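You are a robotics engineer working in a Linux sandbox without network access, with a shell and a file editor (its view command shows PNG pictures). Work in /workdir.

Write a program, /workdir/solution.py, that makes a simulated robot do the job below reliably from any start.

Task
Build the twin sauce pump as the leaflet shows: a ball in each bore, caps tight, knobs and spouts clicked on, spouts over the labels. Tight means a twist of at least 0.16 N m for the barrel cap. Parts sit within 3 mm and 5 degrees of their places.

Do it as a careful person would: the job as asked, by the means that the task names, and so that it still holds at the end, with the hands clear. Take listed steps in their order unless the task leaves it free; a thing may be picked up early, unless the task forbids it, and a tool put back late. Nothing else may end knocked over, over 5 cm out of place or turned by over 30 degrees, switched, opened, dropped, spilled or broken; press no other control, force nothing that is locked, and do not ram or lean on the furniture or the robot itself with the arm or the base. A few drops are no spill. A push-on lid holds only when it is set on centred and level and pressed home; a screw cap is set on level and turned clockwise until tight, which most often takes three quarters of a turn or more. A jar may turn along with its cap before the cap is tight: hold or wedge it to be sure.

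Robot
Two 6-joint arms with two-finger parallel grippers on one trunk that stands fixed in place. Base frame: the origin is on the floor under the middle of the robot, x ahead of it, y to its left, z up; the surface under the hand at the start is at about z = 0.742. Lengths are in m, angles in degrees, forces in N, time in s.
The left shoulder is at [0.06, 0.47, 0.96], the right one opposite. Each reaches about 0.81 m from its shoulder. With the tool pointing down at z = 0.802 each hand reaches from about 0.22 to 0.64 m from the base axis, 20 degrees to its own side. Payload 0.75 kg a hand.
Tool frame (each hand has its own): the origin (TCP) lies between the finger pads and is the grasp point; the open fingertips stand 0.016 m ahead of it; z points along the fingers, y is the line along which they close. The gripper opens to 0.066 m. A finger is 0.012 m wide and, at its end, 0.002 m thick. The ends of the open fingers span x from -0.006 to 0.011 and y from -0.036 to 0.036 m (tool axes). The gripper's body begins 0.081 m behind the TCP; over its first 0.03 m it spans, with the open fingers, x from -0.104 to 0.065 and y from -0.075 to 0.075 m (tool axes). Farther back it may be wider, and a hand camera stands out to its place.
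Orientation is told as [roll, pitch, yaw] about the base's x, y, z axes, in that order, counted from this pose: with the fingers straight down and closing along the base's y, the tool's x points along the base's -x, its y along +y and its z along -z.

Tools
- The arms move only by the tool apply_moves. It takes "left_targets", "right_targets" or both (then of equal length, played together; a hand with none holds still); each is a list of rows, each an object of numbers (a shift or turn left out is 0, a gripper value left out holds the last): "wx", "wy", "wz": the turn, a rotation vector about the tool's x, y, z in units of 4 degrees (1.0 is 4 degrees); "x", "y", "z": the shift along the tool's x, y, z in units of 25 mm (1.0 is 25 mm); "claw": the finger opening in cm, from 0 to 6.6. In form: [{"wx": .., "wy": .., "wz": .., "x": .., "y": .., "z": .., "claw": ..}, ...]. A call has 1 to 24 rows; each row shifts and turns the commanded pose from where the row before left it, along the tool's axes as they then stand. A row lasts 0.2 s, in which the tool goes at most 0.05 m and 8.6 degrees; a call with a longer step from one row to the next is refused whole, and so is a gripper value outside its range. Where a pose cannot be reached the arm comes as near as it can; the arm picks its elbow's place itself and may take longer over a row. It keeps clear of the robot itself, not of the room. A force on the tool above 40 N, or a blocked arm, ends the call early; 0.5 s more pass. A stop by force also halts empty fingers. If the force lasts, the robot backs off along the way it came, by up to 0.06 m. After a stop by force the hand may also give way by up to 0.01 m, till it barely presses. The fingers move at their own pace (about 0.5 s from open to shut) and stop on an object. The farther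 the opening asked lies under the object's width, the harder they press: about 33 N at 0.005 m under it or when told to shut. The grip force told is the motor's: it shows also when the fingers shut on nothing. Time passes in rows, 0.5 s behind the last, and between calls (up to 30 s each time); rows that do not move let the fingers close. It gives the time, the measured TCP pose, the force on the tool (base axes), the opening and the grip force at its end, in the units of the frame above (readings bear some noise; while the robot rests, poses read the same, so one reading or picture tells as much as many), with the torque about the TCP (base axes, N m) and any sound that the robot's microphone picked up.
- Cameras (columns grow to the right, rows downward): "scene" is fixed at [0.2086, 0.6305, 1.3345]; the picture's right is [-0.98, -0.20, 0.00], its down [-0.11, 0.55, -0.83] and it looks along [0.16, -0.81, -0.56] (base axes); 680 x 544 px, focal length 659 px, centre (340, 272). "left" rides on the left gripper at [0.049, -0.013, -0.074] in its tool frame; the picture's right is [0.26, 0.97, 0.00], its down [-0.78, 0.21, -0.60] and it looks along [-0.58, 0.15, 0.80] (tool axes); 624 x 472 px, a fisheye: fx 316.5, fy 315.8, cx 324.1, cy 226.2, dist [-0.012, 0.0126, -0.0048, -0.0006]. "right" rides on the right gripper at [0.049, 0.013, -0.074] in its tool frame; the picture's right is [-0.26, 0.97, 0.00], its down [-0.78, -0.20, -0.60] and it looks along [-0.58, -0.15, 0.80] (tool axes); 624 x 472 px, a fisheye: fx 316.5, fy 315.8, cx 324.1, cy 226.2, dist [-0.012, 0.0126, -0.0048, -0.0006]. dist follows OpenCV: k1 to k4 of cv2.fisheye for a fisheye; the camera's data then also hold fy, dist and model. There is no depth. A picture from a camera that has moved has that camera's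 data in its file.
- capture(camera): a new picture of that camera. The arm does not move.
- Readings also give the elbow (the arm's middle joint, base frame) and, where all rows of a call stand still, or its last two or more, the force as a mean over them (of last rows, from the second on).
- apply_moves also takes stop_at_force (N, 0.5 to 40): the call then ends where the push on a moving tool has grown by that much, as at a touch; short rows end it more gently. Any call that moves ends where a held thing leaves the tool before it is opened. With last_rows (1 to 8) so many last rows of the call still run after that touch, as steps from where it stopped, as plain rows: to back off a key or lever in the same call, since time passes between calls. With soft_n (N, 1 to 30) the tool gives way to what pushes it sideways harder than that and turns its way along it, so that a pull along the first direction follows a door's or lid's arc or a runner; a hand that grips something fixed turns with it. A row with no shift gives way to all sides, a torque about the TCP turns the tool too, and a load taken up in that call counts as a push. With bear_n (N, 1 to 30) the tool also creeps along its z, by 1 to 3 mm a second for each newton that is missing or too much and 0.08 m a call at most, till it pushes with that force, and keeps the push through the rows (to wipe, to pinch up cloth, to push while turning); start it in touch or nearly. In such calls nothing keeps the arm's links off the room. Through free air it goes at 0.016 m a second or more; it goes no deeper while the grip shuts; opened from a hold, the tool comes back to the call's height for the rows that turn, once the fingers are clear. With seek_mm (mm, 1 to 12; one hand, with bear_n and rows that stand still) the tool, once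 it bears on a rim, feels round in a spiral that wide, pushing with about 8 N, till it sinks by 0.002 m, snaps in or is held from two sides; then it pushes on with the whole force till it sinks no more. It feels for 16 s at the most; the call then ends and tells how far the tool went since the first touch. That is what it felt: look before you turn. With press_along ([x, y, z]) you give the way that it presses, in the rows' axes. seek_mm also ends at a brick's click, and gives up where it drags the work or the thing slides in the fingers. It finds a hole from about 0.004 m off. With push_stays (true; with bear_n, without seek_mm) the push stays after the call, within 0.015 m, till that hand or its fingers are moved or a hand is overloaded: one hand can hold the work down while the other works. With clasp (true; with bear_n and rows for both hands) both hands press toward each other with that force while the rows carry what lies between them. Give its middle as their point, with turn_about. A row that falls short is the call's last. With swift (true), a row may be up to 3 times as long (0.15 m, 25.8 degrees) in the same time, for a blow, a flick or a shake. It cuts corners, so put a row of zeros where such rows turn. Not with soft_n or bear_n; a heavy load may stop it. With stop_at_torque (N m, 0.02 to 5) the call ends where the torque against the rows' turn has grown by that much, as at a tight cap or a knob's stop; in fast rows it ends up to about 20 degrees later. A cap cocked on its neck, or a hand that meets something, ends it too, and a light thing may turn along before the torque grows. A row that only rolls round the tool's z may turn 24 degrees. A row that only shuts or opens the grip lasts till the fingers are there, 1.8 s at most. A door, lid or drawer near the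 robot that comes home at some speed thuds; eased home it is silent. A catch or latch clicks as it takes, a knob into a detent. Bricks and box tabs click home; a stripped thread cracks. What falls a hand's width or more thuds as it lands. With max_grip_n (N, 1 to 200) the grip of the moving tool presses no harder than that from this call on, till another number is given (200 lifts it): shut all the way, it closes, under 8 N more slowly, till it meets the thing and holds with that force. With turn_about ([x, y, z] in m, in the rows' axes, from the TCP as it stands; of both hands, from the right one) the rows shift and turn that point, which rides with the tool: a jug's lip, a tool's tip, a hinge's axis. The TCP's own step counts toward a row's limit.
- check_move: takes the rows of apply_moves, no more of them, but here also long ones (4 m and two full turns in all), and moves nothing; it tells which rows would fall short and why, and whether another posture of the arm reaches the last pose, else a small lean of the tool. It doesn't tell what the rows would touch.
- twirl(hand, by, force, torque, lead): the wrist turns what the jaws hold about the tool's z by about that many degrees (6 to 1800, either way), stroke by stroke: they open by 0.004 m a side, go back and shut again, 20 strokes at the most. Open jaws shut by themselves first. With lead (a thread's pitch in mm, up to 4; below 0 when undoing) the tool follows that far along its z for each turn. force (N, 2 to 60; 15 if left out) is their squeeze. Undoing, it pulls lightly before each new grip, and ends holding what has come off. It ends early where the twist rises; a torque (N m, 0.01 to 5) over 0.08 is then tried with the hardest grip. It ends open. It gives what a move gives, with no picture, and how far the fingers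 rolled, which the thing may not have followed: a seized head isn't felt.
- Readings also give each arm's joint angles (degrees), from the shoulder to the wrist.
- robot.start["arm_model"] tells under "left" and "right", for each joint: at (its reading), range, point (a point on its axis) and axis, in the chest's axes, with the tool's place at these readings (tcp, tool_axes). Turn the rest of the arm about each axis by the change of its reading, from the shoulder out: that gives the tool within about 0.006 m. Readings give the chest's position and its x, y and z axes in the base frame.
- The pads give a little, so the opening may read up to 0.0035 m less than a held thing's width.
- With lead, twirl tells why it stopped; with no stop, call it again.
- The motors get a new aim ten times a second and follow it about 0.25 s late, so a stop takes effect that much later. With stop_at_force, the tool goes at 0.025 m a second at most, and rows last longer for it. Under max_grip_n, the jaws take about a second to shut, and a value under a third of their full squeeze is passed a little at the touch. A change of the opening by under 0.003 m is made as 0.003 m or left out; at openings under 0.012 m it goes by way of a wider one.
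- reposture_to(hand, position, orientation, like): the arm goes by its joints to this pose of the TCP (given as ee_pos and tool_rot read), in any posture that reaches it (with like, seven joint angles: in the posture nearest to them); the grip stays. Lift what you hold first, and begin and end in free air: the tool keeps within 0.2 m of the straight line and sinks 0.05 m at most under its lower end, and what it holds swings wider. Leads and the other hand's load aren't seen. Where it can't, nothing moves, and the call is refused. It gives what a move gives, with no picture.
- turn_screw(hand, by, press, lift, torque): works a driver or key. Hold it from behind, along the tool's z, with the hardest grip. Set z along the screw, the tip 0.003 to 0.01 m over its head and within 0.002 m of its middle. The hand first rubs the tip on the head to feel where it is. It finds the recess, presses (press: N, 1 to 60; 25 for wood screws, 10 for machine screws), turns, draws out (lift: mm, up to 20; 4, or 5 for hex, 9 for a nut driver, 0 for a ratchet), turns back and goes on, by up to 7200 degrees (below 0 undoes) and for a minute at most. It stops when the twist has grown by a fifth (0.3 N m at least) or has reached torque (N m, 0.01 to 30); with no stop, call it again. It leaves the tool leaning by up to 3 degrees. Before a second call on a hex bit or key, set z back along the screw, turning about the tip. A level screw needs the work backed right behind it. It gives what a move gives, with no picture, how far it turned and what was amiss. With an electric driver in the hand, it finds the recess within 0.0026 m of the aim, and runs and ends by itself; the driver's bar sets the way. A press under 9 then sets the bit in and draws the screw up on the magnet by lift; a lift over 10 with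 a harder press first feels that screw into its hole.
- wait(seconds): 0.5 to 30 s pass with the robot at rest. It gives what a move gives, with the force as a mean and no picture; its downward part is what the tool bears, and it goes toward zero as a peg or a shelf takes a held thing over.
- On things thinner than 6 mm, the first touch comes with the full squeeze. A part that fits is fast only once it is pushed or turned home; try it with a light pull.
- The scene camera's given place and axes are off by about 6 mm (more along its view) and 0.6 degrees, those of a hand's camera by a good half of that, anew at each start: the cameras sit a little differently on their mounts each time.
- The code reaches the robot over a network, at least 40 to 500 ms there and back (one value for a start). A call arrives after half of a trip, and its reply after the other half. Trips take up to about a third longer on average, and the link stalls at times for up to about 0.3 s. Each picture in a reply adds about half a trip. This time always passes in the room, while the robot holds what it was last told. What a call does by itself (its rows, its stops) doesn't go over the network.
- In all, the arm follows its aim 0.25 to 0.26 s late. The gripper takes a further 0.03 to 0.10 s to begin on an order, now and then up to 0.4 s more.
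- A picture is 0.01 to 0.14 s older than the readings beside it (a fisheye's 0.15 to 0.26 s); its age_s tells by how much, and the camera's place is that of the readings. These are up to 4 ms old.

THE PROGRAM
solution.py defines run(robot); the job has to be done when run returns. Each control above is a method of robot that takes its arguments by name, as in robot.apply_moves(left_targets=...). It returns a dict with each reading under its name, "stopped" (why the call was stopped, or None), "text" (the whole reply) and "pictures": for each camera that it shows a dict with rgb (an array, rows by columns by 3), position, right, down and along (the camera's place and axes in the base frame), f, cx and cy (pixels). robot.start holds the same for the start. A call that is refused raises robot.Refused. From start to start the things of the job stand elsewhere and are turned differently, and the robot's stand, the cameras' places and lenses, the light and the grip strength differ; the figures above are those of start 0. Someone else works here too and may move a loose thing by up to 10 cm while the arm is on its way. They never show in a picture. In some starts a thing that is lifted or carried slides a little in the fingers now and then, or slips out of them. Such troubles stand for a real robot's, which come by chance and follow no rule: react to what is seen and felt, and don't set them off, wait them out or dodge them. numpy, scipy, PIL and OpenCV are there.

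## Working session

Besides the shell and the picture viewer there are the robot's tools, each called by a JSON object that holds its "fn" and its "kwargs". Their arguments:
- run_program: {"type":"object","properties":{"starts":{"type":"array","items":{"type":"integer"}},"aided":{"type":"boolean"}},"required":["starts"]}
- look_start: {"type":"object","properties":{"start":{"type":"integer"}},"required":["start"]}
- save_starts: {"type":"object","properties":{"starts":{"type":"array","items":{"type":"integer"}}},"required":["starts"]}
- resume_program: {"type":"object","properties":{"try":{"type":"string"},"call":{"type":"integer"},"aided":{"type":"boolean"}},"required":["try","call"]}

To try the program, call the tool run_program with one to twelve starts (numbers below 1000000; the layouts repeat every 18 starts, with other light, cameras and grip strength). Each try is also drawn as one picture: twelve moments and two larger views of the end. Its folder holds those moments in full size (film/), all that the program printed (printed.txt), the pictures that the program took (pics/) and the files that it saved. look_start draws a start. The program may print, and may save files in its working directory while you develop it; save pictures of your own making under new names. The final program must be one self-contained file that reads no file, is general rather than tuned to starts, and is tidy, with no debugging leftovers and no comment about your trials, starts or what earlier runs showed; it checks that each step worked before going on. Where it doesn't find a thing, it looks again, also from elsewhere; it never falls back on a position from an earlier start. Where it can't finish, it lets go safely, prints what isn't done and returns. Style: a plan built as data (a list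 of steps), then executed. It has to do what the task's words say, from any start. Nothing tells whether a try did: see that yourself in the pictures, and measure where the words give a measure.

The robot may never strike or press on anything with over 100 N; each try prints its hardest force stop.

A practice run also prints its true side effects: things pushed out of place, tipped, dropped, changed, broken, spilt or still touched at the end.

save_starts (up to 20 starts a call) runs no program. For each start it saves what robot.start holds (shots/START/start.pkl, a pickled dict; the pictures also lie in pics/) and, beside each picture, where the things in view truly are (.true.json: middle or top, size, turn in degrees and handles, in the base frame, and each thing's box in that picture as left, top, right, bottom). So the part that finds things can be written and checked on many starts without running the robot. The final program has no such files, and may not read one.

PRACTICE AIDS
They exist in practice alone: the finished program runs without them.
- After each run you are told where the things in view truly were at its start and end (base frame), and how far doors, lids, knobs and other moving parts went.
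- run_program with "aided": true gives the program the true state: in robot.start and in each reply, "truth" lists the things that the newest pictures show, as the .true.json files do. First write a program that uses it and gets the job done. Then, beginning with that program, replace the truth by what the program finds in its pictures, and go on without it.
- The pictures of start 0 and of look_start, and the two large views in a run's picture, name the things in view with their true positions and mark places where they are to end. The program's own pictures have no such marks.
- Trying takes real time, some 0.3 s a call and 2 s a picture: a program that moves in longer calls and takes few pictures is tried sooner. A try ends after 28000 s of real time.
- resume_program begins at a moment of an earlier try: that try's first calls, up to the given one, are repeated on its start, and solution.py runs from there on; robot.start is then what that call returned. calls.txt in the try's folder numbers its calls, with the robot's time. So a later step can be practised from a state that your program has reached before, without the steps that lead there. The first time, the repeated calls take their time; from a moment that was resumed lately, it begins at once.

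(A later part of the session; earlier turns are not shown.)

```bash
cd /workdir && cat src/h_station.py
```

```text
# ---------------------------------------------------------------------------------------------
# The station as the robot knows it
# ---------------------------------------------------------------------------------------------

HOLDER_X, HOLDER_Y, STAND_TOP, HOLDER_TOP = 120 * MM, 245 * MM, 12 * MM, 33 * MM
HOLDERS = [(HOLDER_X, side * HOLDER_Y, 19 * MM, HOLDER_TOP) for side in (-1, 1)]
HOLDER_SHAPE = Shape(cores=[post(12, 28, 19, x / MM, y / MM) for x, y, _, _ in HOLDERS])
# The two stands, and the next station's cups and leaflet.
FIXED_BLOCKS = [(0.122, 0.195, 0.023, 0.073, STAND_TOP), (0.122, -0.195, 0.023, 0.073, STAND_TOP),
                (0, -0.6, 0.155, 0.258, 0.08), (0.4, -0.7, 0.213, 0.3, LEAFLET_TOP)]
ON_TABLE = (GRID[..., 0] > -0.215) & (np.abs(GRID[..., 1]) < 0.322)
SPOTS = np.array([(x, y, 0) for x in np.arange(-0.15, 0.07, 0.015) for y in np.arange(-0.255, 0.26, 0.015)])
TRUNK_FRONT, TRUNK_TOP = 0.123, -0.128      # the edge of the robot's own platform, from a shoulder
# Poses of the left hand (the right one mirrors them). Lookouts: x, y in the base frame, heading,
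# lean. Pump views: heading from the line of the arm, lean, roll, distance. Survey: x, y on the mat.
LOOKOUTS = [(0.30, 0.13, -10, 10), (0.36, 0.10, -35, 18), (0.28, 0.04, 0, 25), (0.38, 0.22, -50, 15)]
PUMP_VIEWS = [(0, 20, 0, 0.28), (25, 25, 0, 0.26), (55, 30, 0, 0.26), (30, 20, -60, 0.24), (0, 15, -80, 0.24),
              (0, 45, 0, 0.30), (-35, 30, 0, 0.24), (-10, 20, 70, 0.24), (0, 5, 0, 0.22)]
SURVEY = [(-0.14, 0.08), (-0.14, 0.24), (0.02, 0.26), (0.17, 0.25), (0.17, 0.08)]
MOST_SEARCHES = 12


class Station:
    """The two arms, the parts and the free room between them."""

    def __init__(self, robot):
        self.arms = [Arm(robot, name) for name in ("left", "right")]
        self.pump = pose()
        self.parts = [Part(PLUNGER, pose((x, y, STAND_TOP))) for x, y, _, _ in HOLDERS]
        self.leaflet = (-0.3, 0.3)
        self.working = None         # the arm that is over the table
        self.searches = 0

    def room(self, *without, planned=()):
        """The room as it is but for some parts, and with some that are yet to be built in."""
        parts = [part for part in [*self.parts, *planned] if part not in without]
        posts = HOLDERS + PUMP.posts(self.pump) + [post for part in parts for post in part.kind.shape.posts(part.pose)]
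        plate = (*self.pump[:2, 3], 0.056, 0.09, 0.006)
        shoulder = max((arm.base for arm in self.arms if arm.sightings), key=lambda base: base[0])
        trunk = (shoulder[0] - 0.2, 0, 0.2 + TRUNK_FRONT, 1, shoulder[2] + TRUNK_TOP)
        return Room(posts, FIXED_BLOCKS + [plate, trunk], self.leaflet)

    def spots(self, room, kind, height, count=12):
        """Free places on the mat where a part may be put down, spread as widely as they go."""
        gaps = room.gaps(SPOTS) - (62 * MM if kind is SPOUT else kind.width / 2 + 24 * MM)
        free = SPOTS[gaps >= min(0, np.sort(gaps)[-4])]
        chosen = [free[np.linalg.norm(free - [-0.1, 0, 0], axis=1).argmin()]]
        while len(chosen) < min(count, len(free)):
            chosen.append(free[np.linalg.norm(free[:, None] - chosen, axis=2).min(1).argmax()])
        return [Site(room, kind, pose(place + height * Z), kind.height + OVER - height) for place in chosen]

    # Moving about

    def park(self, arm):
        rest = pointing(arm.base * [1, 1, 0] + [0.21, -arm.side * 0.05, 0.28], 0)
        if len(arm.sightings):
            arm.travel(self.room().route(arm, rest))
        else:
            arm.travel(arm.swing(arm.joints, arm.joints_for(rest)))

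    def go(self, arm, goal, held=None):
        """Moves a hand through free air, with the other one out of its way."""
        if self.working not in (None, arm):
            self.park(self.working)
        self.working = arm
        load = placed(arm.load, held.kind.shape.skin) if held else None
        arm.travel(self.room(held).route(arm, goal, load), rest=3)

    def vantage(self, arm, target, distance, heading, lean=0.0, roll=0.0):
        """A free pose that looks at the target, leaning as little more as needed; or None."""
        room = self.room()
        for more in np.arange(0, 45, 5) * DEG:
            goal = arm.facing(target, distance, heading, lean + more, roll)
            if arm.slack(goal) > 2 * DEG and room.clearance(goal, arm.opening) > 0.02 and placed(goal, PAD)[2] > 0.04:
                return goal
        return None

    def peer(self, target, distance, lean=0.0):
        """A picture of the target by the arm that gets there best, or None."""
        for arm in sorted(self.arms, key=lambda arm: np.linalg.norm(arm.base - target) - 0.1 * (arm is self.working)):
            for heading in (arm.heading(target), 0):
                goal = self.vantage(arm, target, distance, heading, lean)
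                if goal is not None:
                    self.go(arm, goal)
                    return arm.look()
        return None

    def peer_down(self, target, distance):
        """A picture from straight above the target, or None."""
        room, moves = self.room(), []
        for arm in self.arms:
            for heading in HEADINGS:
                goal = arm.facing(target, distance, heading, 0)
                goal = pose(target, aligning(placed(goal, arm.mount()[:3, 3]) - target, Z)) @ pose(-target) @ goal
                if arm.slack(goal) > 2 * DEG and room.clearance(goal, arm.opening) > 0.015:
                    moves.append(Move(np.abs(arm.joints_for(goal) - arm.wish).max() + 3 * (arm is not self.working), arm, goal))
        move = cheapest(moves)
        if move.arm:
            self.go(move.arm, move.taking)
            return move.arm.look()
        return None

    # Calibrating

    def sight_pump(self, arm, view, guess, spread):
        view.locate(arm.tool_at(view.joints), arm.mount())
        fit = fit_shape(PUMP, guess, [view], spread, (10, 8, 6, 4, 3, 2, 2))
        if fit.match < 0.72 or fit.count < 280:
            return False
        arm.sightings.append((view.joints, view.camera, fit))
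        arm.calibrate()
        return True

    def find_pump(self, arm):
        """Finds the hand's fingers and then the pump, from lookouts high above the table."""
        views = []
        for x, y, heading, lean in LOOKOUTS:
            goal = pointing([x, arm.side * y, 0.27], arm.side * heading * DEG, lean * DEG)
            arm.travel(arm.swing(arm.joints, arm.joints_for(goal)), rest=3)
            views.append(arm.look())
            if len(views) < 2:
                continue
            arm.fingers = fit_fingers([arm.first_picture] + [view.picture for view in views], arm.nominal_mount)
            arm.errors[12:18] = between(arm.fingers.pose, pose())
            found = []
            for view in views:
                view.locate(view.tool, arm.mount())
                found.append((*find_labels(view, np.array([0.4, 0, 0.005]), 0.22, np.arange(-14, 15, 2) * DEG), view))
            for merit, guess, view in sorted(found, key=lambda entry: -entry[0]):
                if arm.fingers.match > 0.6 and merit > 0.2 and self.sight_pump(arm, view, guess, spread_of(20, 6)):
                    return
        raise Trouble(f"the {arm.name} camera does not find the pump")

    def calibrate(self, arm):
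        """Looks at the pump from many sides, and then over the arm's half of the mat."""
        self.find_pump(arm)
        self.working, views = arm, []
        middle = 30 * MM * Z
        wishes = [(middle, distance, arm.heading(middle) + arm.side * heading * DEG, lean * DEG, arm.side * roll * DEG)
                  for heading, lean, roll, distance in PUMP_VIEWS]
        wishes += [(np.array([x, arm.side * y, 0]), 0.33, -arm.side * 10 * DEG) for x, y in SURVEY]
        for wish in wishes:
            goal = self.vantage(arm, *wish)
            if goal is None:
                continue
            self.go(arm, goal)
            views.append(arm.look())
            guess = pose()
            if len(arm.sightings) < 4:
                merit, found = find_labels(views[-1], np.array([-0.047, 0, 0.005]), 0.05, np.arange(-8, 9, 2) * DEG)
                guess = found if merit > 0.3 else guess
            self.sight_pump(arm, views[-1], guess, spread_of(12, 4))
        if len(arm.sightings) < 5:
            raise Trouble(f"the {arm.name} camera does not see the pump well enough")
        for view in views:
            view.locate(arm.tool_at(view.joints), arm.mount())
        self.park(arm)
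        self.working = None
        return views

    # Keeping track of things

    def search(self, kinds, views, tumbled=False, besides=()):
        """The likeliest parts of these kinds on the free table (a kind for each part), with their likeness."""
        room = self.room(planned=besides)
        free = ON_TABLE & (np.array([room.gaps(row) for row in GRID]) > 4 * MM)
        candidates = []
        for kind in dict.fromkeys(kinds):
            anyhow, shape = tumbled or kind is SPOUT, kind.shape
            count, reach, spacing = (4, 0.55 * shape.span + 3 * MM, 3 * MM) if anyhow else (7, 0.4 * kind.width + 3 * MM, 1.5 * MM)
            if kind is BALL:
                count, spacing = 7, 1.5 * MM
            for place in likely_places(kind, views, free, len(kinds) + 4):
                seen_in = best_views(views, place + kind.width / 2 * Z, 0.7 * shape.span, count)
                guesses = [pose(place) @ rest for rest in kind.rests[:None if anyhow else 1]]
                (merit, frame), = locate(kind, guesses, seen_in, reach, spacing)
                candidates.append((merit, Part(kind, frame, anyhow)))
        wanted, found = list(kinds), []
        for merit, part in sorted(candidates, key=lambda candidate: -candidate[0]):
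            apart = all(np.hypot(*(part.middle - other.middle)[:2]) > (part.kind.width + other.kind.width) / 2 for _, other in found)
            clear = room.gaps(np.array([part.middle, part.place]) * [1, 1, 0]).min() > min(0.4 * part.kind.width, 10 * MM)
            if part.kind in wanted and apart and clear:
                wanted.remove(part.kind)
                found.append((merit, part))
        return found

    def survey(self, kinds):
        """Calibrates the arms, and finds the leaflet and the loose parts."""
        self.park(self.arms[1])
        views = [view for arm in self.arms for view in self.calibrate(arm)]
        self.leaflet = find_leaflet(views)
        for looks in (("red", "yellow"), ("dark", "light"), ("shiny",)):
            self.parts += [part for _, part in self.search([kind for kind in kinds if kind.look in looks], views)]

    def seek(self, kind, near, tumbled):
        """Looks for a part that is not where it was thought to be: near that place, then all over the table.

        A find counts once a close look bears it out, or if it lies at that very place again.
        """
        self.searches += 1
        if self.searches > MOST_SEARCHES:
            raise Trouble(f"it is no use to look for the {kind.name} again")
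        for arm in self.arms:
            arm.jaws(WIDEST)
        views, doubtful = [], []
        close = [near * [1, 1, 0] + shift for shift in 0.07 * np.array([X, Y, -X, -Y])]
        halves = [[np.array([x, side * y, 0]) for x, y in SURVEY] for side in sorted((1, -1), key=lambda side: -side * near[1])]
        for targets, distance, least in ((close, 0.24, 0.45), (halves[0], 0.3, 0.45), (halves[1], 0.3, 0.25)):
            views += filter(None, [self.peer(target, distance) for target in targets])
            for _ in range(3):
                found = self.search([kind], views, tumbled, besides=doubtful) if views else []
                if not found or found[0][0] < least:
                    break
                part = found[0][1]
                self.parts.append(part)
                view = self.peer(part.middle, 0.15) or self.peer(part.middle, 0.21)
                part.sure = np.linalg.norm(part.middle - near) < 8 * MM
                if (view and self.sight(part, view)) or part.sure:
                    return
                doubtful.append(self.parts.pop())
        raise Trouble(f"a {kind.name} is not to be found")

    def others(self, part):
        """The shapes that may hide a part, or the pump if no part is named."""
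        fixed = [(HOLDER_SHAPE, pose())] + ([(PUMP, self.pump)] if part else [])
        return fixed + [(other.kind.shape, other.pose) for other in self.parts if other is not part]

    def sight(self, part, view):
        """Measures a part that stands free in a close picture; tells whether it is there."""
        kind, shape, others = part.kind, part.kind.shape, self.others(part)
        if kind is BALL:
            (merit, frame), = locate(kind, [part.pose], [view], 14 * MM, 0.5 * MM)
            part.pose = frame if merit > 0.5 else part.pose
            return merit > 0.5

        def share(fit):
            """The match, lessened where much of the outline is hidden."""
            return fit.match * min(1, fit.count / (0.5 * len(shape.outline(placed(inverse(fit.pose), view.eye))[0])))

        guesses = [part.pose] + [pose(part.middle * [1, 1, 0]) @ rest for rest in kind.rests if part.tumbled]
        if shape.ragged:
            guesses = [frame for merit, frame in locate(kind, guesses, [view], 14 * MM, 1 * MM) if merit > 0.25]
        elif part.tumbled or kind is not PLUNGER:
            guesses = [part.pose] + [frame for _, frame in locate(kind, guesses, [view], 24 * MM, 2 * MM, 10 if part.tumbled else 4)]
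        spread = spread_of((2, 2, 1), (5, 5, 8 if part.tumbled else 0.01))
        fit = max((fit_shape(shape, guess, [view], spread_about(guess, pose(placed(guess, shape.middle)), spread),
                             (8, 6, 4, 3, 2, 2), others) for guess in guesses), key=share, default=None)
        if fit is None or share(fit) < (0.3 if kind is PLUNGER else 0.5):
            return False
        part.pose = fit.pose
        if part.tilt < 9 * DEG:
            spread = spread_of((2, 2, 0.5), (0.1, 0.1, 3 if kind is SPOUT else 0.01))
            part.pose = fit_shape(shape, levelled(part.pose, shape.middle), [view], spread, (3, 2, 2), others).pose
        return True

    def move_pump(self, frame):
        """Notes a new pose of the pump and of all that is built in."""
        frame = raised(levelled(frame), -frame[2, 3])
        for part in self.parts:
            if part.built:
                part.pose = frame @ inverse(self.pump) @ part.pose
        self.pump = frame

    def track_pump(self, view):
        """Follows the pump, which stands loose on the mat; tells whether the picture shows it."""
        others = self.others(None)
        fit = fit_shape(PUMP, self.pump, [view], spread_of((3, 3, 0.3), (0.1, 0.1, 2)), (6, 4, 3, 2, 2), others)
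        if fit.count < 150:
            return False
        if fit.match < 0.5:
            _, labelled = find_labels(view, self.pump[:3, 3], 0.18, np.arange(-30, 31, 2) * DEG)
            guesses = [self.pump @ pose(shift) for shift in 8 * MM * np.array([X, Y, -X, -Y])] + [labelled] * (labelled is not None)
            fit = max((fit_shape(PUMP, guess, [view], spread_of((8, 8, 4), (1, 1, 3)), (10, 8, 6, 4, 3, 2, 2), others)
                       for guess in guesses), key=lambda fit: fit.match * (fit.count >= 150))
            if fit.match < 0.5:
                return False
        self.move_pump(fit.pose)
        return True

    def track_by(self, part, view):
        """Follows the pump by a part that is built in, where a picture shows little else."""
        expected = part.pose
        self.sight(part, view)
        shift, part.pose = (part.pose - expected)[:3, 3], expected
        self.move_pump(pose(shift) @ self.pump)

    def review_pump(self):
        """Steps back to see where the pump stands now."""
        for distance, lean in ((0.27, 10), (0.3, 30)):
            view = self.peer(placed(self.pump, 30 * MM * Z), distance, lean * DEG)
            if view and self.track_pump(view):
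                return
```

```bash
cd /workdir && sed -n 1,290p src/i_builder.py
```

```text
# ---------------------------------------------------------------------------------------------
# Building
# ---------------------------------------------------------------------------------------------

HOVER = 26 * MM             # a part waits this far above the place where it first touches
CARRY = 55 * MM             # a part is lifted this high before it is carried off
RETRY_OFFSETS = np.array([(0, 0, 0), (0, 0, 0), (0, 0.8, 0), (0, -0.8, 0), (0.8, 0, 0), (-0.8, 0, 0)]) * MM
# How a part may have slid or hinged in the fingers, along and about the tool's axes.
SLIPS = [np.zeros(6)] + [sign * spread_of(*slip) for sign in (-1, 1) for slip in
                         (((5, 0, 0), 0), ((0, 0, 5), 0), ((0, 0, 12), 0), (0, (0, 8, 0)), (0, (0, 18, 0)))]
SPOUT_TURNS = np.array([0, 7, -7, 14, -14, 21, -21, 30, -30]) * DEG
HELD_FORCES, TOP_FORCES = (8, 12, 16, 19, 22, 24, 24), (5, 10, 15, 19, 22, 25, 27)
SCREW_FORCE = 11
PITCH = 3 * MM
# Twists on a cap as the wrist reads them (N m), with up to 0.15 of its own friction in them.
FREE_TWIST, FIRM_TWIST, HARD_TWIST = 0.2, 0.31, 0.42


@dataclass(frozen=True)
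class Seat:
    """A part's place on the pump, with the heights of its foot there."""
    kind: Kind
    x: float
    y: float
    entries: tuple      # where it has to find a hole or a rod
    rest: float         # where it comes to rest when it is set on
    home: float         # where it is in the end
    base: "Seat" = None     # the seat of a loose part that it comes to lie on

    def pose(self, height):
        return pose(np.array([self.x, self.y, height]) * MM)


class Builder:
    """Takes the parts, builds them in and checks them."""

    def __init__(self, robot):
        self.station = Station(robot)
        self.arms = self.station.arms
        self.held = self.bound_for = None       # the part in the jaws, and the seat that it is fetched for
        self.seated = {}            # the part on each seat
        self.fastened = set()
        self.doubted = set()        # seats that need another look

    # Handling a part

    def grasp(self, arm, part, tool):
        """Comes down round a part from above and shuts the jaws on it."""
        kind = part.kind
        arm.jaws(gape(kind))
        arm.approach(raised(tool, part.top + 8 * MM - part.place[2]), HOLD, 10 * MM)
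        arm.lower(tool, HOLD, 9 * MM, 7 * MM)
        if arm.height(HOLD) > placed(tool, HOLD)[2] + (2.5 if kind is BALL else 4.5) * MM:
            raise Trouble(f"the fingers do not get down beside the {kind.name}")
        self.shut(arm, part)

    def shut(self, arm, part):
        arm.jaws(0, part.kind.squeeze)
        if not self.holds(arm, part):
            raise Trouble(f"the jaws miss the {part.kind.name}")
        load = inverse(arm.tool) @ part.pose
        arm.load = pose(-placed(load, part.kind.grip * Z)[1] * Y) @ load

    def holds(self, arm, part):
        return -4 * MM < arm.opening - part.kind.width < 2 * MM

    def take(self, arm, part, grip):
        """Looks at a part and takes it; False if it lies so differently that the grip has to be chosen anew."""
        expected = part.pose
        arm.jaws(gape(part.kind, 15 * MM))
        self.station.go(arm, raised(expected @ grip, part.top + OVER - part.place[2]))
        if not self.station.sight(part, arm.look()) and not part.sure:
            self.station.parts.remove(part)
            self.station.seek(part.kind, part.middle, part.tumbled)
            return False
        change = between(expected @ grip, part.pose @ grip)
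        if np.linalg.norm(change[:3]) > 6 * MM or np.linalg.norm(change[3:]) > 7 * DEG:
            return False
        part.sure = False
        self.grasp(arm, part, part.pose @ grip)
        self.held = part
        arm.rise(arm.load[:3, 3], CARRY + part.pose[2, 3])
        return True

    def measure(self, arm, part, base=None):
        """Finds in a picture how the held part sits in the fingers, where the pump is and whether a base is on it."""
        kind, station, view = part.kind, self.station, arm.look()
        if not self.holds(arm, part):
            raise Trouble(f"the {kind.name} has slipped")
        if kind is not BALL:
            frame, hold = arm.tool @ arm.load, arm.tool @ pose(HOLD)

            def fitted(guess, spread, reaches):
                return fit_shape(kind.shape, guess, [view], spread_about(guess, hold, spread), reaches, station.others(part))

            guesses = [hold @ nudge(slip) @ inverse(hold) @ frame for slip in SLIPS]
            guesses += [frame @ spun(by * Z) for by in SPOUT_TURNS[1:] if kind is SPOUT]
            guesses += [frame @ pose(by * MM * Z) for by in (20, 30, 40) if kind is PLUNGER]
            kept = fitted(frame, spread_of((1.2, 0.3, 0.8), (0.5, 1.5, 1.5)), (5, 4, 3, 2, 2))
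            slid = max((fitted(guess, spread_of((2.5, 0.4, 2.5), (0.7, 5, 4)), (10, 8, 6, 4, 3, 2, 2)) for guess in guesses),
                       key=lambda fit: fit.match)
            fit = slid if slid.match > kept.match + (0.25 if kind.shape.ragged else 0.1) else kept
            if fit.match < 0.4:
                raise Trouble(f"the {kind.name} sits askew in the fingers")
            arm.load = inverse(arm.tool) @ fit.pose
        lay, part.pose = part.pose, arm.tool @ arm.load
        station.track_pump(view)
        if base and self.sits(base, base.home, view) is False:
            self.doubted.add(base)
        part.pose = lay

    def hover(self, arm, part, goal, base=None):
        """Carries the held part to a pose and measures it there."""
        self.station.go(arm, goal @ inverse(arm.load), part)
        self.measure(arm, part, base)

    def release(self, arm, part, top):
        """Opens the jaws and lifts them clear of what reaches up to the top."""
        arm.jaws(gape(part.kind, 5 * MM))
        self.held = arm.load = None
        arm.rise(HOLD, top + OVER - 8 * MM)

    def put_down(self, arm, part, goal):
        """Puts the held part on the table. One that is still tilted is rolled onto its foot."""
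        kind, tilt = part.kind, angle(goal[:3, 2], Z)
        goal = kind.grounded(levelled(goal, kind.grip * Z) if tilt < 15 * DEG else goal)
        self.hover(arm, part, raised(goal, 35 * MM))
        tool, foot = goal @ inverse(arm.load), arm.load[:3, 3]
        arm.approach(raised(tool, 8 * MM), foot)
        arm.lower(raised(tool, -1 * MM), foot, 5 * MM, 4 * MM, steered=False)
        part.pose = arm.tool @ arm.load
        if 15 * DEG < tilt < TIPPING_TILT + 12 * DEG:
            self.roll_up(arm, part)
        part.pose, part.tumbled = kind.grounded(part.pose), part.tumbled or tilt > 15 * DEG
        self.release(arm, part, part.top)

    def roll_up(self, arm, part):
        """Loosens the grip till the part hinges in it, and leads it over its rim onto its foot."""
        up = part.pose[:3, 2]
        hinge = unit(np.cross(up, Z))
        rim = part.pose[:3, 3] + part.kind.width / 2 * np.cross(up, hinge)
        arm.jaws(0, 4)
        start = arm.tool_at(arm.wish)
        reach = placed(arm.tool, HOLD) - rim
        turns = np.linspace(0, part.tilt - 8 * DEG, 10)[1:]
        arm.follow([arm.joints_for(pose(turn(hinge * by) @ reach - reach - MM * Z) @ start) for by in turns], rest=1)
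        part.pose = pose(rim) @ spun(hinge * part.tilt) @ pose(-rim) @ part.pose

    def set_aside(self, arm, part):
        """Lifts the held part clear and puts it back on the table where it was, or else upright on a free spot."""
        kind, room, foot = part.kind, self.station.room(part), arm.load[:3, 3]
        arm.rise(foot, max(arm.height(foot), room.summit(placed(arm.tool, foot), kind.width / 2) + HOVER))
        goals = [spot.frame @ spun(heading * Z) for spot in self.station.spots(room, kind, 0) for heading in HEADINGS]
        goals += [part.pose] if abs((kind.grounded(part.pose) - part.pose)[2, 3]) < 6 * MM else []
        costs = [effort(arm, room, kind, goal @ inverse(arm.load), 35 * MM) + 5 * np.linalg.norm((goal - part.pose)[:3, 3])
                 for goal in goals]
        if min(costs) == np.inf:
            raise Trouble(f"there is no place to put the {kind.name}")
        self.put_down(arm, part, goals[np.argmin(costs)])

    def let_go(self, arm):
        """Sets down whatever is in the jaws right where it is, opens them and lifts them clear."""
        if self.held and arm.opening > 3 * MM:
            with suppress(Trouble):
                arm.lower(raised(arm.tool_at(arm.wish), 8 * MM - arm.height(HOLD)), HOLD, 8 * MM, 3 * MM, 6 * MM, steered=False)
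        self.held = arm.load = None
        arm.jaws(min(max(arm.opening + 12 * MM, 30 * MM), WIDEST))
        place = placed(arm.tool, HOLD)
        arm.rise(HOLD, max(place[2], self.station.room().summit(place, 30 * MM) + OVER))

    def recover(self):
        """After trouble, gets the hand empty and clear, and finds the pump and a lost part again."""
        station, arm, seat = self.station, self.station.working, self.bound_for
        if arm is None:
            return
        if arm.force:
            arm.bear(HOLD, 0)
        if self.held and self.holds(arm, self.held):
            with suppress(Trouble):
                self.set_aside(arm, self.held)
        place, lost = placed(arm.tool, HOLD), self.held
        if lost:
            station.parts.remove(lost)
        self.let_go(arm)
        station.review_pump()
        if lost and seat and np.hypot(*(place - placed(station.pump @ seat.pose(0), 0 * Z))[:2]) < 25 * MM:
            station.parts.append(lost)
            self.seat(lost, seat, seat.pose(seat.rest))
            if self.confirm(seat, seat.home if lost.kind is BALL else seat.rest):
                return
            station.parts.remove(self.seated.pop(seat))
        if lost:
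            station.seek(lost.kind, place, tumbled=True)

    # Getting a part to the pump

    def loose(self, seat):
        """The loose parts that fit a seat, those on its own side first."""
        parts = [part for part in self.station.parts if part.kind is seat.kind and not part.built]
        return sorted(parts, key=lambda part: -part.place[1] * seat.y)

    def site(self, room, seat):
        part = Part(seat.kind, self.station.pump @ seat.pose(seat.rest))
        return Site.of(room, part, (seat.entries[0] - seat.rest) * MM + HOVER)

    def next_move(self, part, seat):
        """The move that brings a part to its seat or nearer to that, and whether it is the last one."""
        room, kind = self.station.room(part), part.kind
        start, end = Site.finest(room, part, self.arms), self.site(room, seat)
        if part.lying:
            spots = self.station.spots(room, kind, np.hypot(kind.grip, kind.width / 2))
            move, onward = righting(self.arms, start, spots, onward_to(self.arms, end)), onward_to_righting(self.arms)
        else:
            spots = self.station.spots(room, kind, kind.grip)
            move, onward = direct(self.arms, start, end), onward_to(self.arms, end)
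        best = cheapest([move, relay(self.arms, start, spots, onward)]) if move.cost > RELAY_COST + 1.5 else move
        return best, best is move and not part.lying

    def carry_out(self, part, move):
        """Takes the part as the move says; gives the pose that it is to go to, or None."""
        grip = inverse(part.pose) @ move.taking
        if not self.take(move.arm, part, grip):
            return None
        goal = move.setting @ inverse(grip)
        if part.kind is BALL:
            upright = levelled(goal, BALL.grip * Z)
            move.arm.load, goal = move.arm.load @ inverse(goal) @ upright, upright
        return goal

    def fetch(self, seat):
        """Takes a part so that it can go to the seat, by way of the table where that is needed."""
        part = None
        for _ in range(10):
            if not self.loose(seat):
                self.station.seek(seat.kind, self.station.pump[:3, 3], tumbled=True)
            for part in sorted(self.loose(seat), key=lambda other: other is not part):
                move, last = self.next_move(part, seat)
                if move.cost < np.inf:
                    break
            else:
                raise Trouble(f"no hand gets at the {seat.kind.name}")
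            goal = self.carry_out(part, move)
            if goal is not None and last:
                return move.arm, part, inverse(self.station.pump) @ goal
            if goal is not None:
                self.put_down(move.arm, part, goal)
        raise Trouble(f"the {seat.kind.name} does not come to hand")

    def slide_on(self, arm, part, seat, on_pump):
        """Lowers the held part from above its seat; tells whether it has gone on."""
        foot, arm.snapped = arm.load[:3, 3], False

        def tool(height):
            return raised(self.station.pump @ on_pump, (max(height, seat.rest) - seat.rest) * MM) @ inverse(arm.load)

        arm.approach(tool(seat.entries[0] + 3), foot, 5 * MM)
        if all(arm.lower(tool(entry + 3), foot, 12 * MM, 6 * MM) and arm.lower(tool(entry - 4), foot, 3.5 * MM, 4 * MM)
               for entry in seat.entries):
            arm.lower(tool(seat.rest), foot, 12 * MM, 5 * MM, steered=False)
        if part.kind is BALL or arm.height(foot) > (seat.rest + 4) * MM:
            return self.holds(arm, part) and arm.height(foot) < (seat.rest + 4) * MM
        self.measure(arm, part)
        frame = arm.tool @ arm.load
        return frame[2, 3] < (seat.rest + 4.5) * MM and angle(frame[:3, 2], Z) < 8 * DEG

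    def insert(self, seat):
        """Fetches a part and lowers it onto its seat; the hand still holds it there."""
        station, base = self.station, seat.base
        if base and (base in self.doubted or base not in self.seated):
            self.set_on(base)
            base = None
        self.bound_for = seat
        arm, part, on_pump = self.fetch(seat)
        for offset in RETRY_OFFSETS:
            self.hover(arm, part, raised(station.pump @ on_pump, (seat.entries[0] - seat.rest) * MM + HOVER), base)
            if base in self.doubted:
                raise Trouble(f"the {base.kind.name} is not seen on its rod")
            if effort(arm, station.room(part), part.kind, station.pump @ on_pump @ inverse(arm.load), 0) == np.inf:
                break
            if self.slide_on(arm, part, seat, pose(offset) @ on_pump):
                self.seat(part, seat, on_pump)
                return arm, part
            arm.rise(arm.load[:3, 3], seat.entries[0] * MM + HOVER)
        raise Trouble(f"the {seat.kind.name} does not go on")

    def seat(self, part, seat, on_pump):
        part.pose, part.built, part.tumbled = self.station.pump @ on_pump, True, False
        self.seated[seat], self.held, self.bound_for = part, None, None
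```

```bash
cd /workdir && sed -n 290,540p src/i_builder.py; cat src/j_plan.py
```

```text
    def column(self, seat):
        """The height of all that stands on a seat's place."""
        return max(seat.entries[0] * MM, self.seated[seat].top)

    def skew(self, seat):
        """How far a spout points aside from its label."""
        return abs(yaw(inverse(self.station.pump) @ self.seated[seat].pose)) if seat.kind is SPOUT else 0

    # Fastening

    def press(self, arm, seat, point, forces):
        """Presses straight down, harder and harder, till the part snaps in or the fingers slide on it."""
        start = arm.tool
        for force in forces:
            if not arm.snapped and arm.height(point) > placed(start, point)[2] - 3.5 * MM:
                arm.steer(start, point)
                arm.bear(point, force)
        arm.bear(point, 0)
        if arm.snapped:
            self.fastened.add(seat)
            self.seated[seat].pose[2, 3] = seat.home * MM

    def press_held(self, arm, seat):
        """Presses the held part home and lets go of it."""
        part = self.seated[seat]
        if part.kind is SPOUT:
            self.square(arm, part)
        self.press(arm, seat, arm.load[:3, 3], HELD_FORCES)
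        self.release(arm, part, self.column(seat))

    def press_on_top(self, seat):
        """Presses a part home with the low edges of the fingertips, one on each side of its middle."""
        part = self.seated[seat]
        top, opening = (21 * MM, 20 * MM) if part.kind is SPOUT else (part.kind.height, 12 * MM)
        site = Site(self.station.room(part), part.kind, part.pose @ pose((top + 5 * MM) * Z), 40 * MM)
        headings = (0, len(HEADINGS) // 2) if part.kind is SPOUT else range(len(HEADINGS))
        move = cheapest(Move(strain(lean) + site.efforts(arm, lean)[k], arm, site.tool(k, lean))
                        for lean in LEANS[1:9] for arm in self.arms for k in headings)
        if move.cost == np.inf:
            raise Trouble(f"no hand gets on top of the {part.kind.name}")
        arm, edge = move.arm, min(np.array(FINGER_TIP[:2]) * MM, key=lambda corner: placed(move.taking, corner)[2])
        goal = pose(placed(part.pose, top * Z) - placed(move.taking, edge)) @ move.taking
        self.station.go(arm, raised(goal, 40 * MM))
        arm.jaws(opening)
        arm.snapped = False
        arm.approach(raised(goal, 5 * MM), edge, 10 * MM)
        arm.lower(raised(goal, -3 * MM), edge, 4 * MM, 4 * MM, steered=False)
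        self.press(arm, seat, edge, TOP_FORCES)
        arm.rise(HOLD, self.column(seat) + OVER)

    def retake(self, seat):
        """Takes hold of a part that lies loose on its seat; gives the arm."""
        station, part = self.station, self.seated[seat]
        move = direct(self.arms, Site.of(station.room(part), part), self.site(station.room(part), seat))
        if move.cost == np.inf:
            raise Trouble(f"no hand gets at the {part.kind.name}")
        move.arm.jaws(gape(part.kind))
        station.go(move.arm, raised(move.taking, part.top + OVER - part.place[2]))
        self.grasp(move.arm, part, move.taking)
        move.arm.snapped = False
        return move.arm

    def square(self, arm, part):
        """Turns the held spout on its outlet till it is square with the pump."""
        for _ in range(4):
            skew = yaw(inverse(self.station.pump) @ arm.tool @ arm.load)
            if abs(skew) < 1.5 * DEG:
                return
            arm.swivel(arm.load[:3, 3], -skew)
            self.measure(arm, part)

    def stroke(self, arm, axis, span):
        """Turns the held cap clockwise under a push; gives how far it turned and whether it came tight."""
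        arm.bear(HOLD, SCREW_FORCE)
        centre, turned, twists = arm.tool, 0, [FREE_TWIST]
        while turned < span - DEG:
            step = min(span - turned, (15 if twists[-1] < FREE_TWIST else 5) * DEG)
            if np.hypot(*(placed(arm.tool, axis) - placed(centre, axis))[:2]) > 2 * MM:
                arm.steer(swivelled(centre, axis, -turned), axis)
            arm.swivel(axis, -step, max(0, placed(arm.tool_at(arm.wish), axis)[2] - arm.height(axis)))
            turned += step
            twists.append(arm.torque)
            if twists[-1] > HARD_TWIST or min(twists[-3:]) > FIRM_TWIST:
                arm.swivel(axis, twists[-1] / STIFFNESS[5])
                return turned, True
        return turned, False

    def tighten(self, seat):
        """Screws a cap down stroke by stroke, till it is tight."""
        station, part = self.station, self.seated[seat]
        over = self.column(seat) + 15 * MM - part.place[2]
        site = Site.of(station.room(part), part, over)
        arm, lean, indices = longest_stroke(self.arms, site)
        if arm is None:
            raise Trouble(f"no hand can turn the {part.kind.name}")
        axis = HOLD if lean else HOLD * Z       # an upright hand turns by its last joint alone
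        first = pose(axes=site.tool(indices[0], lean)[:3, :3]) @ pose(-axis)
        arm.jaws(gape(part.kind, 8 * MM))
        station.go(arm, raised(pose(part.place) @ first, over))
        total = 0
        while total < 1200 * DEG:
            view = arm.look()
            station.track_pump(view)
            station.track_by(part, view)
            self.grasp(arm, part, pose(part.place) @ first)
            turned, tight = self.stroke(arm, axis, (len(indices) - 1) * HEADINGS[1])
            total += turned
            part.pose[2, 3] = max(seat.home * MM, part.pose[2, 3] - turned / (2 * np.pi) * PITCH)
            arm.bear(HOLD, 0)
            arm.jaws(gape(part.kind, 8 * MM))
            arm.load = None
            if tight:
                arm.rise(HOLD, self.column(seat) + 20 * MM)
                self.fastened.add(seat)
                return
            lifted = raised(pose(part.place) @ first, 18 * MM)
            backs = np.linspace(-turned, 0, int(turned / HEADINGS[1]) + 2)
            arm.follow([arm.joints_for(swivelled(lifted, axis, by)) for by in backs], rest=3)
        raise Trouble(f"the {part.kind.name} does not get tight")

    # Checking

    def inspect(self, seat, height):
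        """Pictures of a seat: first from where the hand is, then from other sides."""
        station, place = self.station, placed(self.station.pump @ seat.pose(height), seat.kind.shape.middle)
        if seat.kind is BALL:
            yield from filter(None, (station.peer_down(place, distance) for distance in (0.2, 0.23)))
            return
        if station.working:
            yield station.working.look()
        yield from filter(None, (station.peer(place, 0.2, lean * DEG) for lean in (10, 30)))

    def sits(self, seat, height, view):
        """Whether the picture shows the part on its seat at this height; None if the seat is hidden."""
        part, guess = self.seated[seat], self.station.pump @ seat.pose(height)
        if part.kind is BALL:
            rim = (BARREL_TOP, 15) if seat.x == BARREL_X else (OUTLET_TOP, 10.2)
            return ball_in_bore(view, self.station.pump @ seat.pose(0), *np.array(rim) * MM)
        others = self.station.others(part)
        fit = max((fit_shape(part.kind.shape, guess @ spun(by * Z), [view], spread_of((1, 1, 2), (1, 1, 4)), (8, 6, 4, 3, 2, 2), others)
                   for by in (SPOUT_TURNS if part.kind is SPOUT else [0])), key=lambda fit: fit.match)
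        if fit.count < 30:
            return None
        if fit.match < 0.45 or fit.pose[2, 3] > guess[2, 3] + (3 if seat in self.fastened else 5) * MM:
            return False
        if part.kind is SPOUT and np.linalg.inv(fit.firmness)[5, 5] > (0.85 * DEG) ** 2:
            return None
        part.pose = guess @ spun(yaw(inverse(guess) @ fit.pose) * Z) if part.kind is SPOUT else guess
        return True

    def confirm(self, seat, height):
        """Looks, from several sides if need be, whether the part is on its seat at this height."""
        believed = seat in self.fastened
        for view in self.inspect(seat, height):
            self.station.track_pump(view)
            verdict = self.sits(seat, height, view)
            if verdict:
                return True
            believed &= verdict is None
        return believed

    def check(self, seat, height):
        """Makes sure of a seat. A part that isn't seen there counts as loose again; a fastened one the second time."""
        station, part = self.station, self.seated[seat]
        doubted = seat in self.doubted
        self.doubted.discard(seat)
        if self.confirm(seat, height):
            return
        if part.kind is BALL:
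            try:
                station.seek(BALL, part.middle, tumbled=False)
            except Trouble:
                return          # it is nowhere else, so it is in the bore
            station.parts.remove(self.seated.pop(seat))
        elif seat in self.fastened and not doubted:
            self.doubted.add(seat)
        else:
            self.fastened.discard(seat)
            self.seated.pop(seat).built = False
        raise Trouble(f"the {part.kind.name} is not seen in its place")

    # The steps

    def get_ready(self, seats):
        self.station.survey([seat.kind for seat in seats if seat.kind is not PLUNGER])

    def make_room(self, seats):
        """Brings forward the parts that the pump will hem in once it has grown."""
        station = self.station
        planned = [Part(seat.kind, station.pump @ seat.pose(seat.home)) for seat in seats]
        for part in [part for part in station.parts if not part.built and part.kind is not PLUNGER]:
            last = max(k for k, seat in enumerate(seats) if seat.kind is part.kind)
            for _ in range(3):
                if part not in station.parts:
                    break
                start = Site.finest(station.room(part), part, self.arms)
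                later = station.room(part, *[other for other in station.parts if other.kind is PLUNGER], planned=planned[:last])
                if Site.of(later, part).easiest(self.arms).cost <= start.easiest(self.arms).cost + RELAY_COST:
                    break
                spots = station.spots(station.room(part, planned=planned[:last]), part.kind, part.kind.grip)
                move = relay(self.arms, start, spots, onward_to(self.arms, self.site(later, seats[last])))
                goal = self.carry_out(part, move) if move.cost < np.inf else None
                if goal is not None:
                    self.put_down(move.arm, part, goal)

    def set_on(self, seat):
        if seat not in self.seated:
            arm, part = self.insert(seat)
            self.release(arm, part, self.column(seat))
        self.check(seat, seat.home)

    def click_on(self, seat):
        if seat not in self.seated:
            self.press_held(self.insert(seat)[0], seat)
        if seat not in self.fastened:
            self.check(seat, seat.rest)
            if self.skew(seat) > 2 * DEG:
                self.press_held(self.retake(seat), seat)
        if seat not in self.fastened:
            self.press_on_top(seat)
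        self.check(seat, seat.home)
        if seat not in self.fastened:
            raise Trouble(f"the {seat.kind.name} does not click")
        if self.skew(seat) > 5 * DEG:
            print(f"The {seat.kind.name} has clicked on {self.skew(seat) / DEG:.0f} degrees askew.")

    def screw_on(self, seat):
        if seat not in self.seated:
            arm, part = self.insert(seat)
            self.release(arm, part, self.column(seat))
            self.check(seat, seat.rest)
        if seat not in self.fastened:
            self.tighten(seat)
        if not self.confirm(seat, seat.home):
            self.fastened.remove(seat)
            self.check(seat, seat.rest)
            raise Trouble(f"the {seat.kind.name} is not screwed down")

    def finish(self, _):
        if self.station.working:
            self.station.park(self.station.working)


# ---------------------------------------------------------------------------------------------
# The plan, in the leaflet's order
# ---------------------------------------------------------------------------------------------

SIDES = {"red": SIDE_Y, "yellow": -SIDE_Y}      # ketchup and mustard
ROD_TOP = 152.0
BALL_SEATS = [Seat(BALL, x, y, (rim + 2,), rim + 2, 12) for y in SIDES.values()
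              for x, rim in ((BARREL_X, BARREL_TOP), (OUTLET_X, OUTLET_TOP))]
SPOUT_SEATS = [Seat(SPOUT, OUTLET_X, y, (OUTLET_TOP,), 40, 38) for y in SIDES.values()]
PLUNGER_SEATS = [Seat(PLUNGER, BARREL_X, y, (BARREL_TOP,), 30, 30) for y in SIDES.values()]
CAP_SEATS = [Seat(CAPS[colour], BARREL_X, y, (ROD_TOP, BARREL_TOP + 2), 80, 74) for colour, y in SIDES.items()]
SPRING_SEATS = [Seat(SPRING, BARREL_X, y, (ROD_TOP,), 91, 91) for y in SIDES.values()]
COLLAR_SEATS = [Seat(COLLARS[colour], BARREL_X, y, (ROD_TOP,), 127, 127, spring)
                for (colour, y), spring in zip(SIDES.items(), SPRING_SEATS)]
KNOB_SEATS = [Seat(KNOB, BARREL_X, collar.y, (ROD_TOP,), 144, 143, collar) for collar in COLLAR_SEATS]
TALL_SEATS = PLUNGER_SEATS + CAP_SEATS + SPRING_SEATS + COLLAR_SEATS + KNOB_SEATS
SEATS = BALL_SEATS + SPOUT_SEATS + TALL_SEATS


def steps_for(verb, action, seats):
    return [(f"{verb} the {seat.kind.name} at x = {seat.x:.0f}, y = {seat.y:.0f} mm", action, seat) for seat in seats]


PLAN = [
    ("find the pump and the parts", Builder.get_ready, SEATS),
    *steps_for("put in", Builder.set_on, BALL_SEATS),
    *steps_for("click on", Builder.click_on, SPOUT_SEATS),
    ("bring forward the parts behind the pump", Builder.make_room, TALL_SEATS),
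    *steps_for("put in", Builder.set_on, PLUNGER_SEATS),
    *steps_for("screw on", Builder.screw_on, CAP_SEATS),
    *steps_for("put on", Builder.set_on, SPRING_SEATS + COLLAR_SEATS),
    *steps_for("click on", Builder.click_on, KNOB_SEATS),
    ("take the hands away", Builder.finish, SEATS),
]
ATTEMPTS = 6


def carry_through(builder, step):
    """Does a step, anew after trouble; tells whether it worked."""
    text, action, subject = step
    for _ in range(ATTEMPTS):
        try:
            action(builder, subject)
            return True
        except Exception as trouble:
            print(f"Trouble with '{text}': {trouble}")
        try:
            builder.recover()
        except Exception as trouble:
            print(f"Trouble in backing off: {trouble}")
    return False


def run(robot):
    builder = Builder(robot)
    for number, step in enumerate(PLAN):
        if not carry_through(builder, step):
            carry_through(builder, PLAN[-1])
            print("Not done:", "; ".join(text for text, _, _ in PLAN[number:-1]))
            return
    print("The pump is built.")
```

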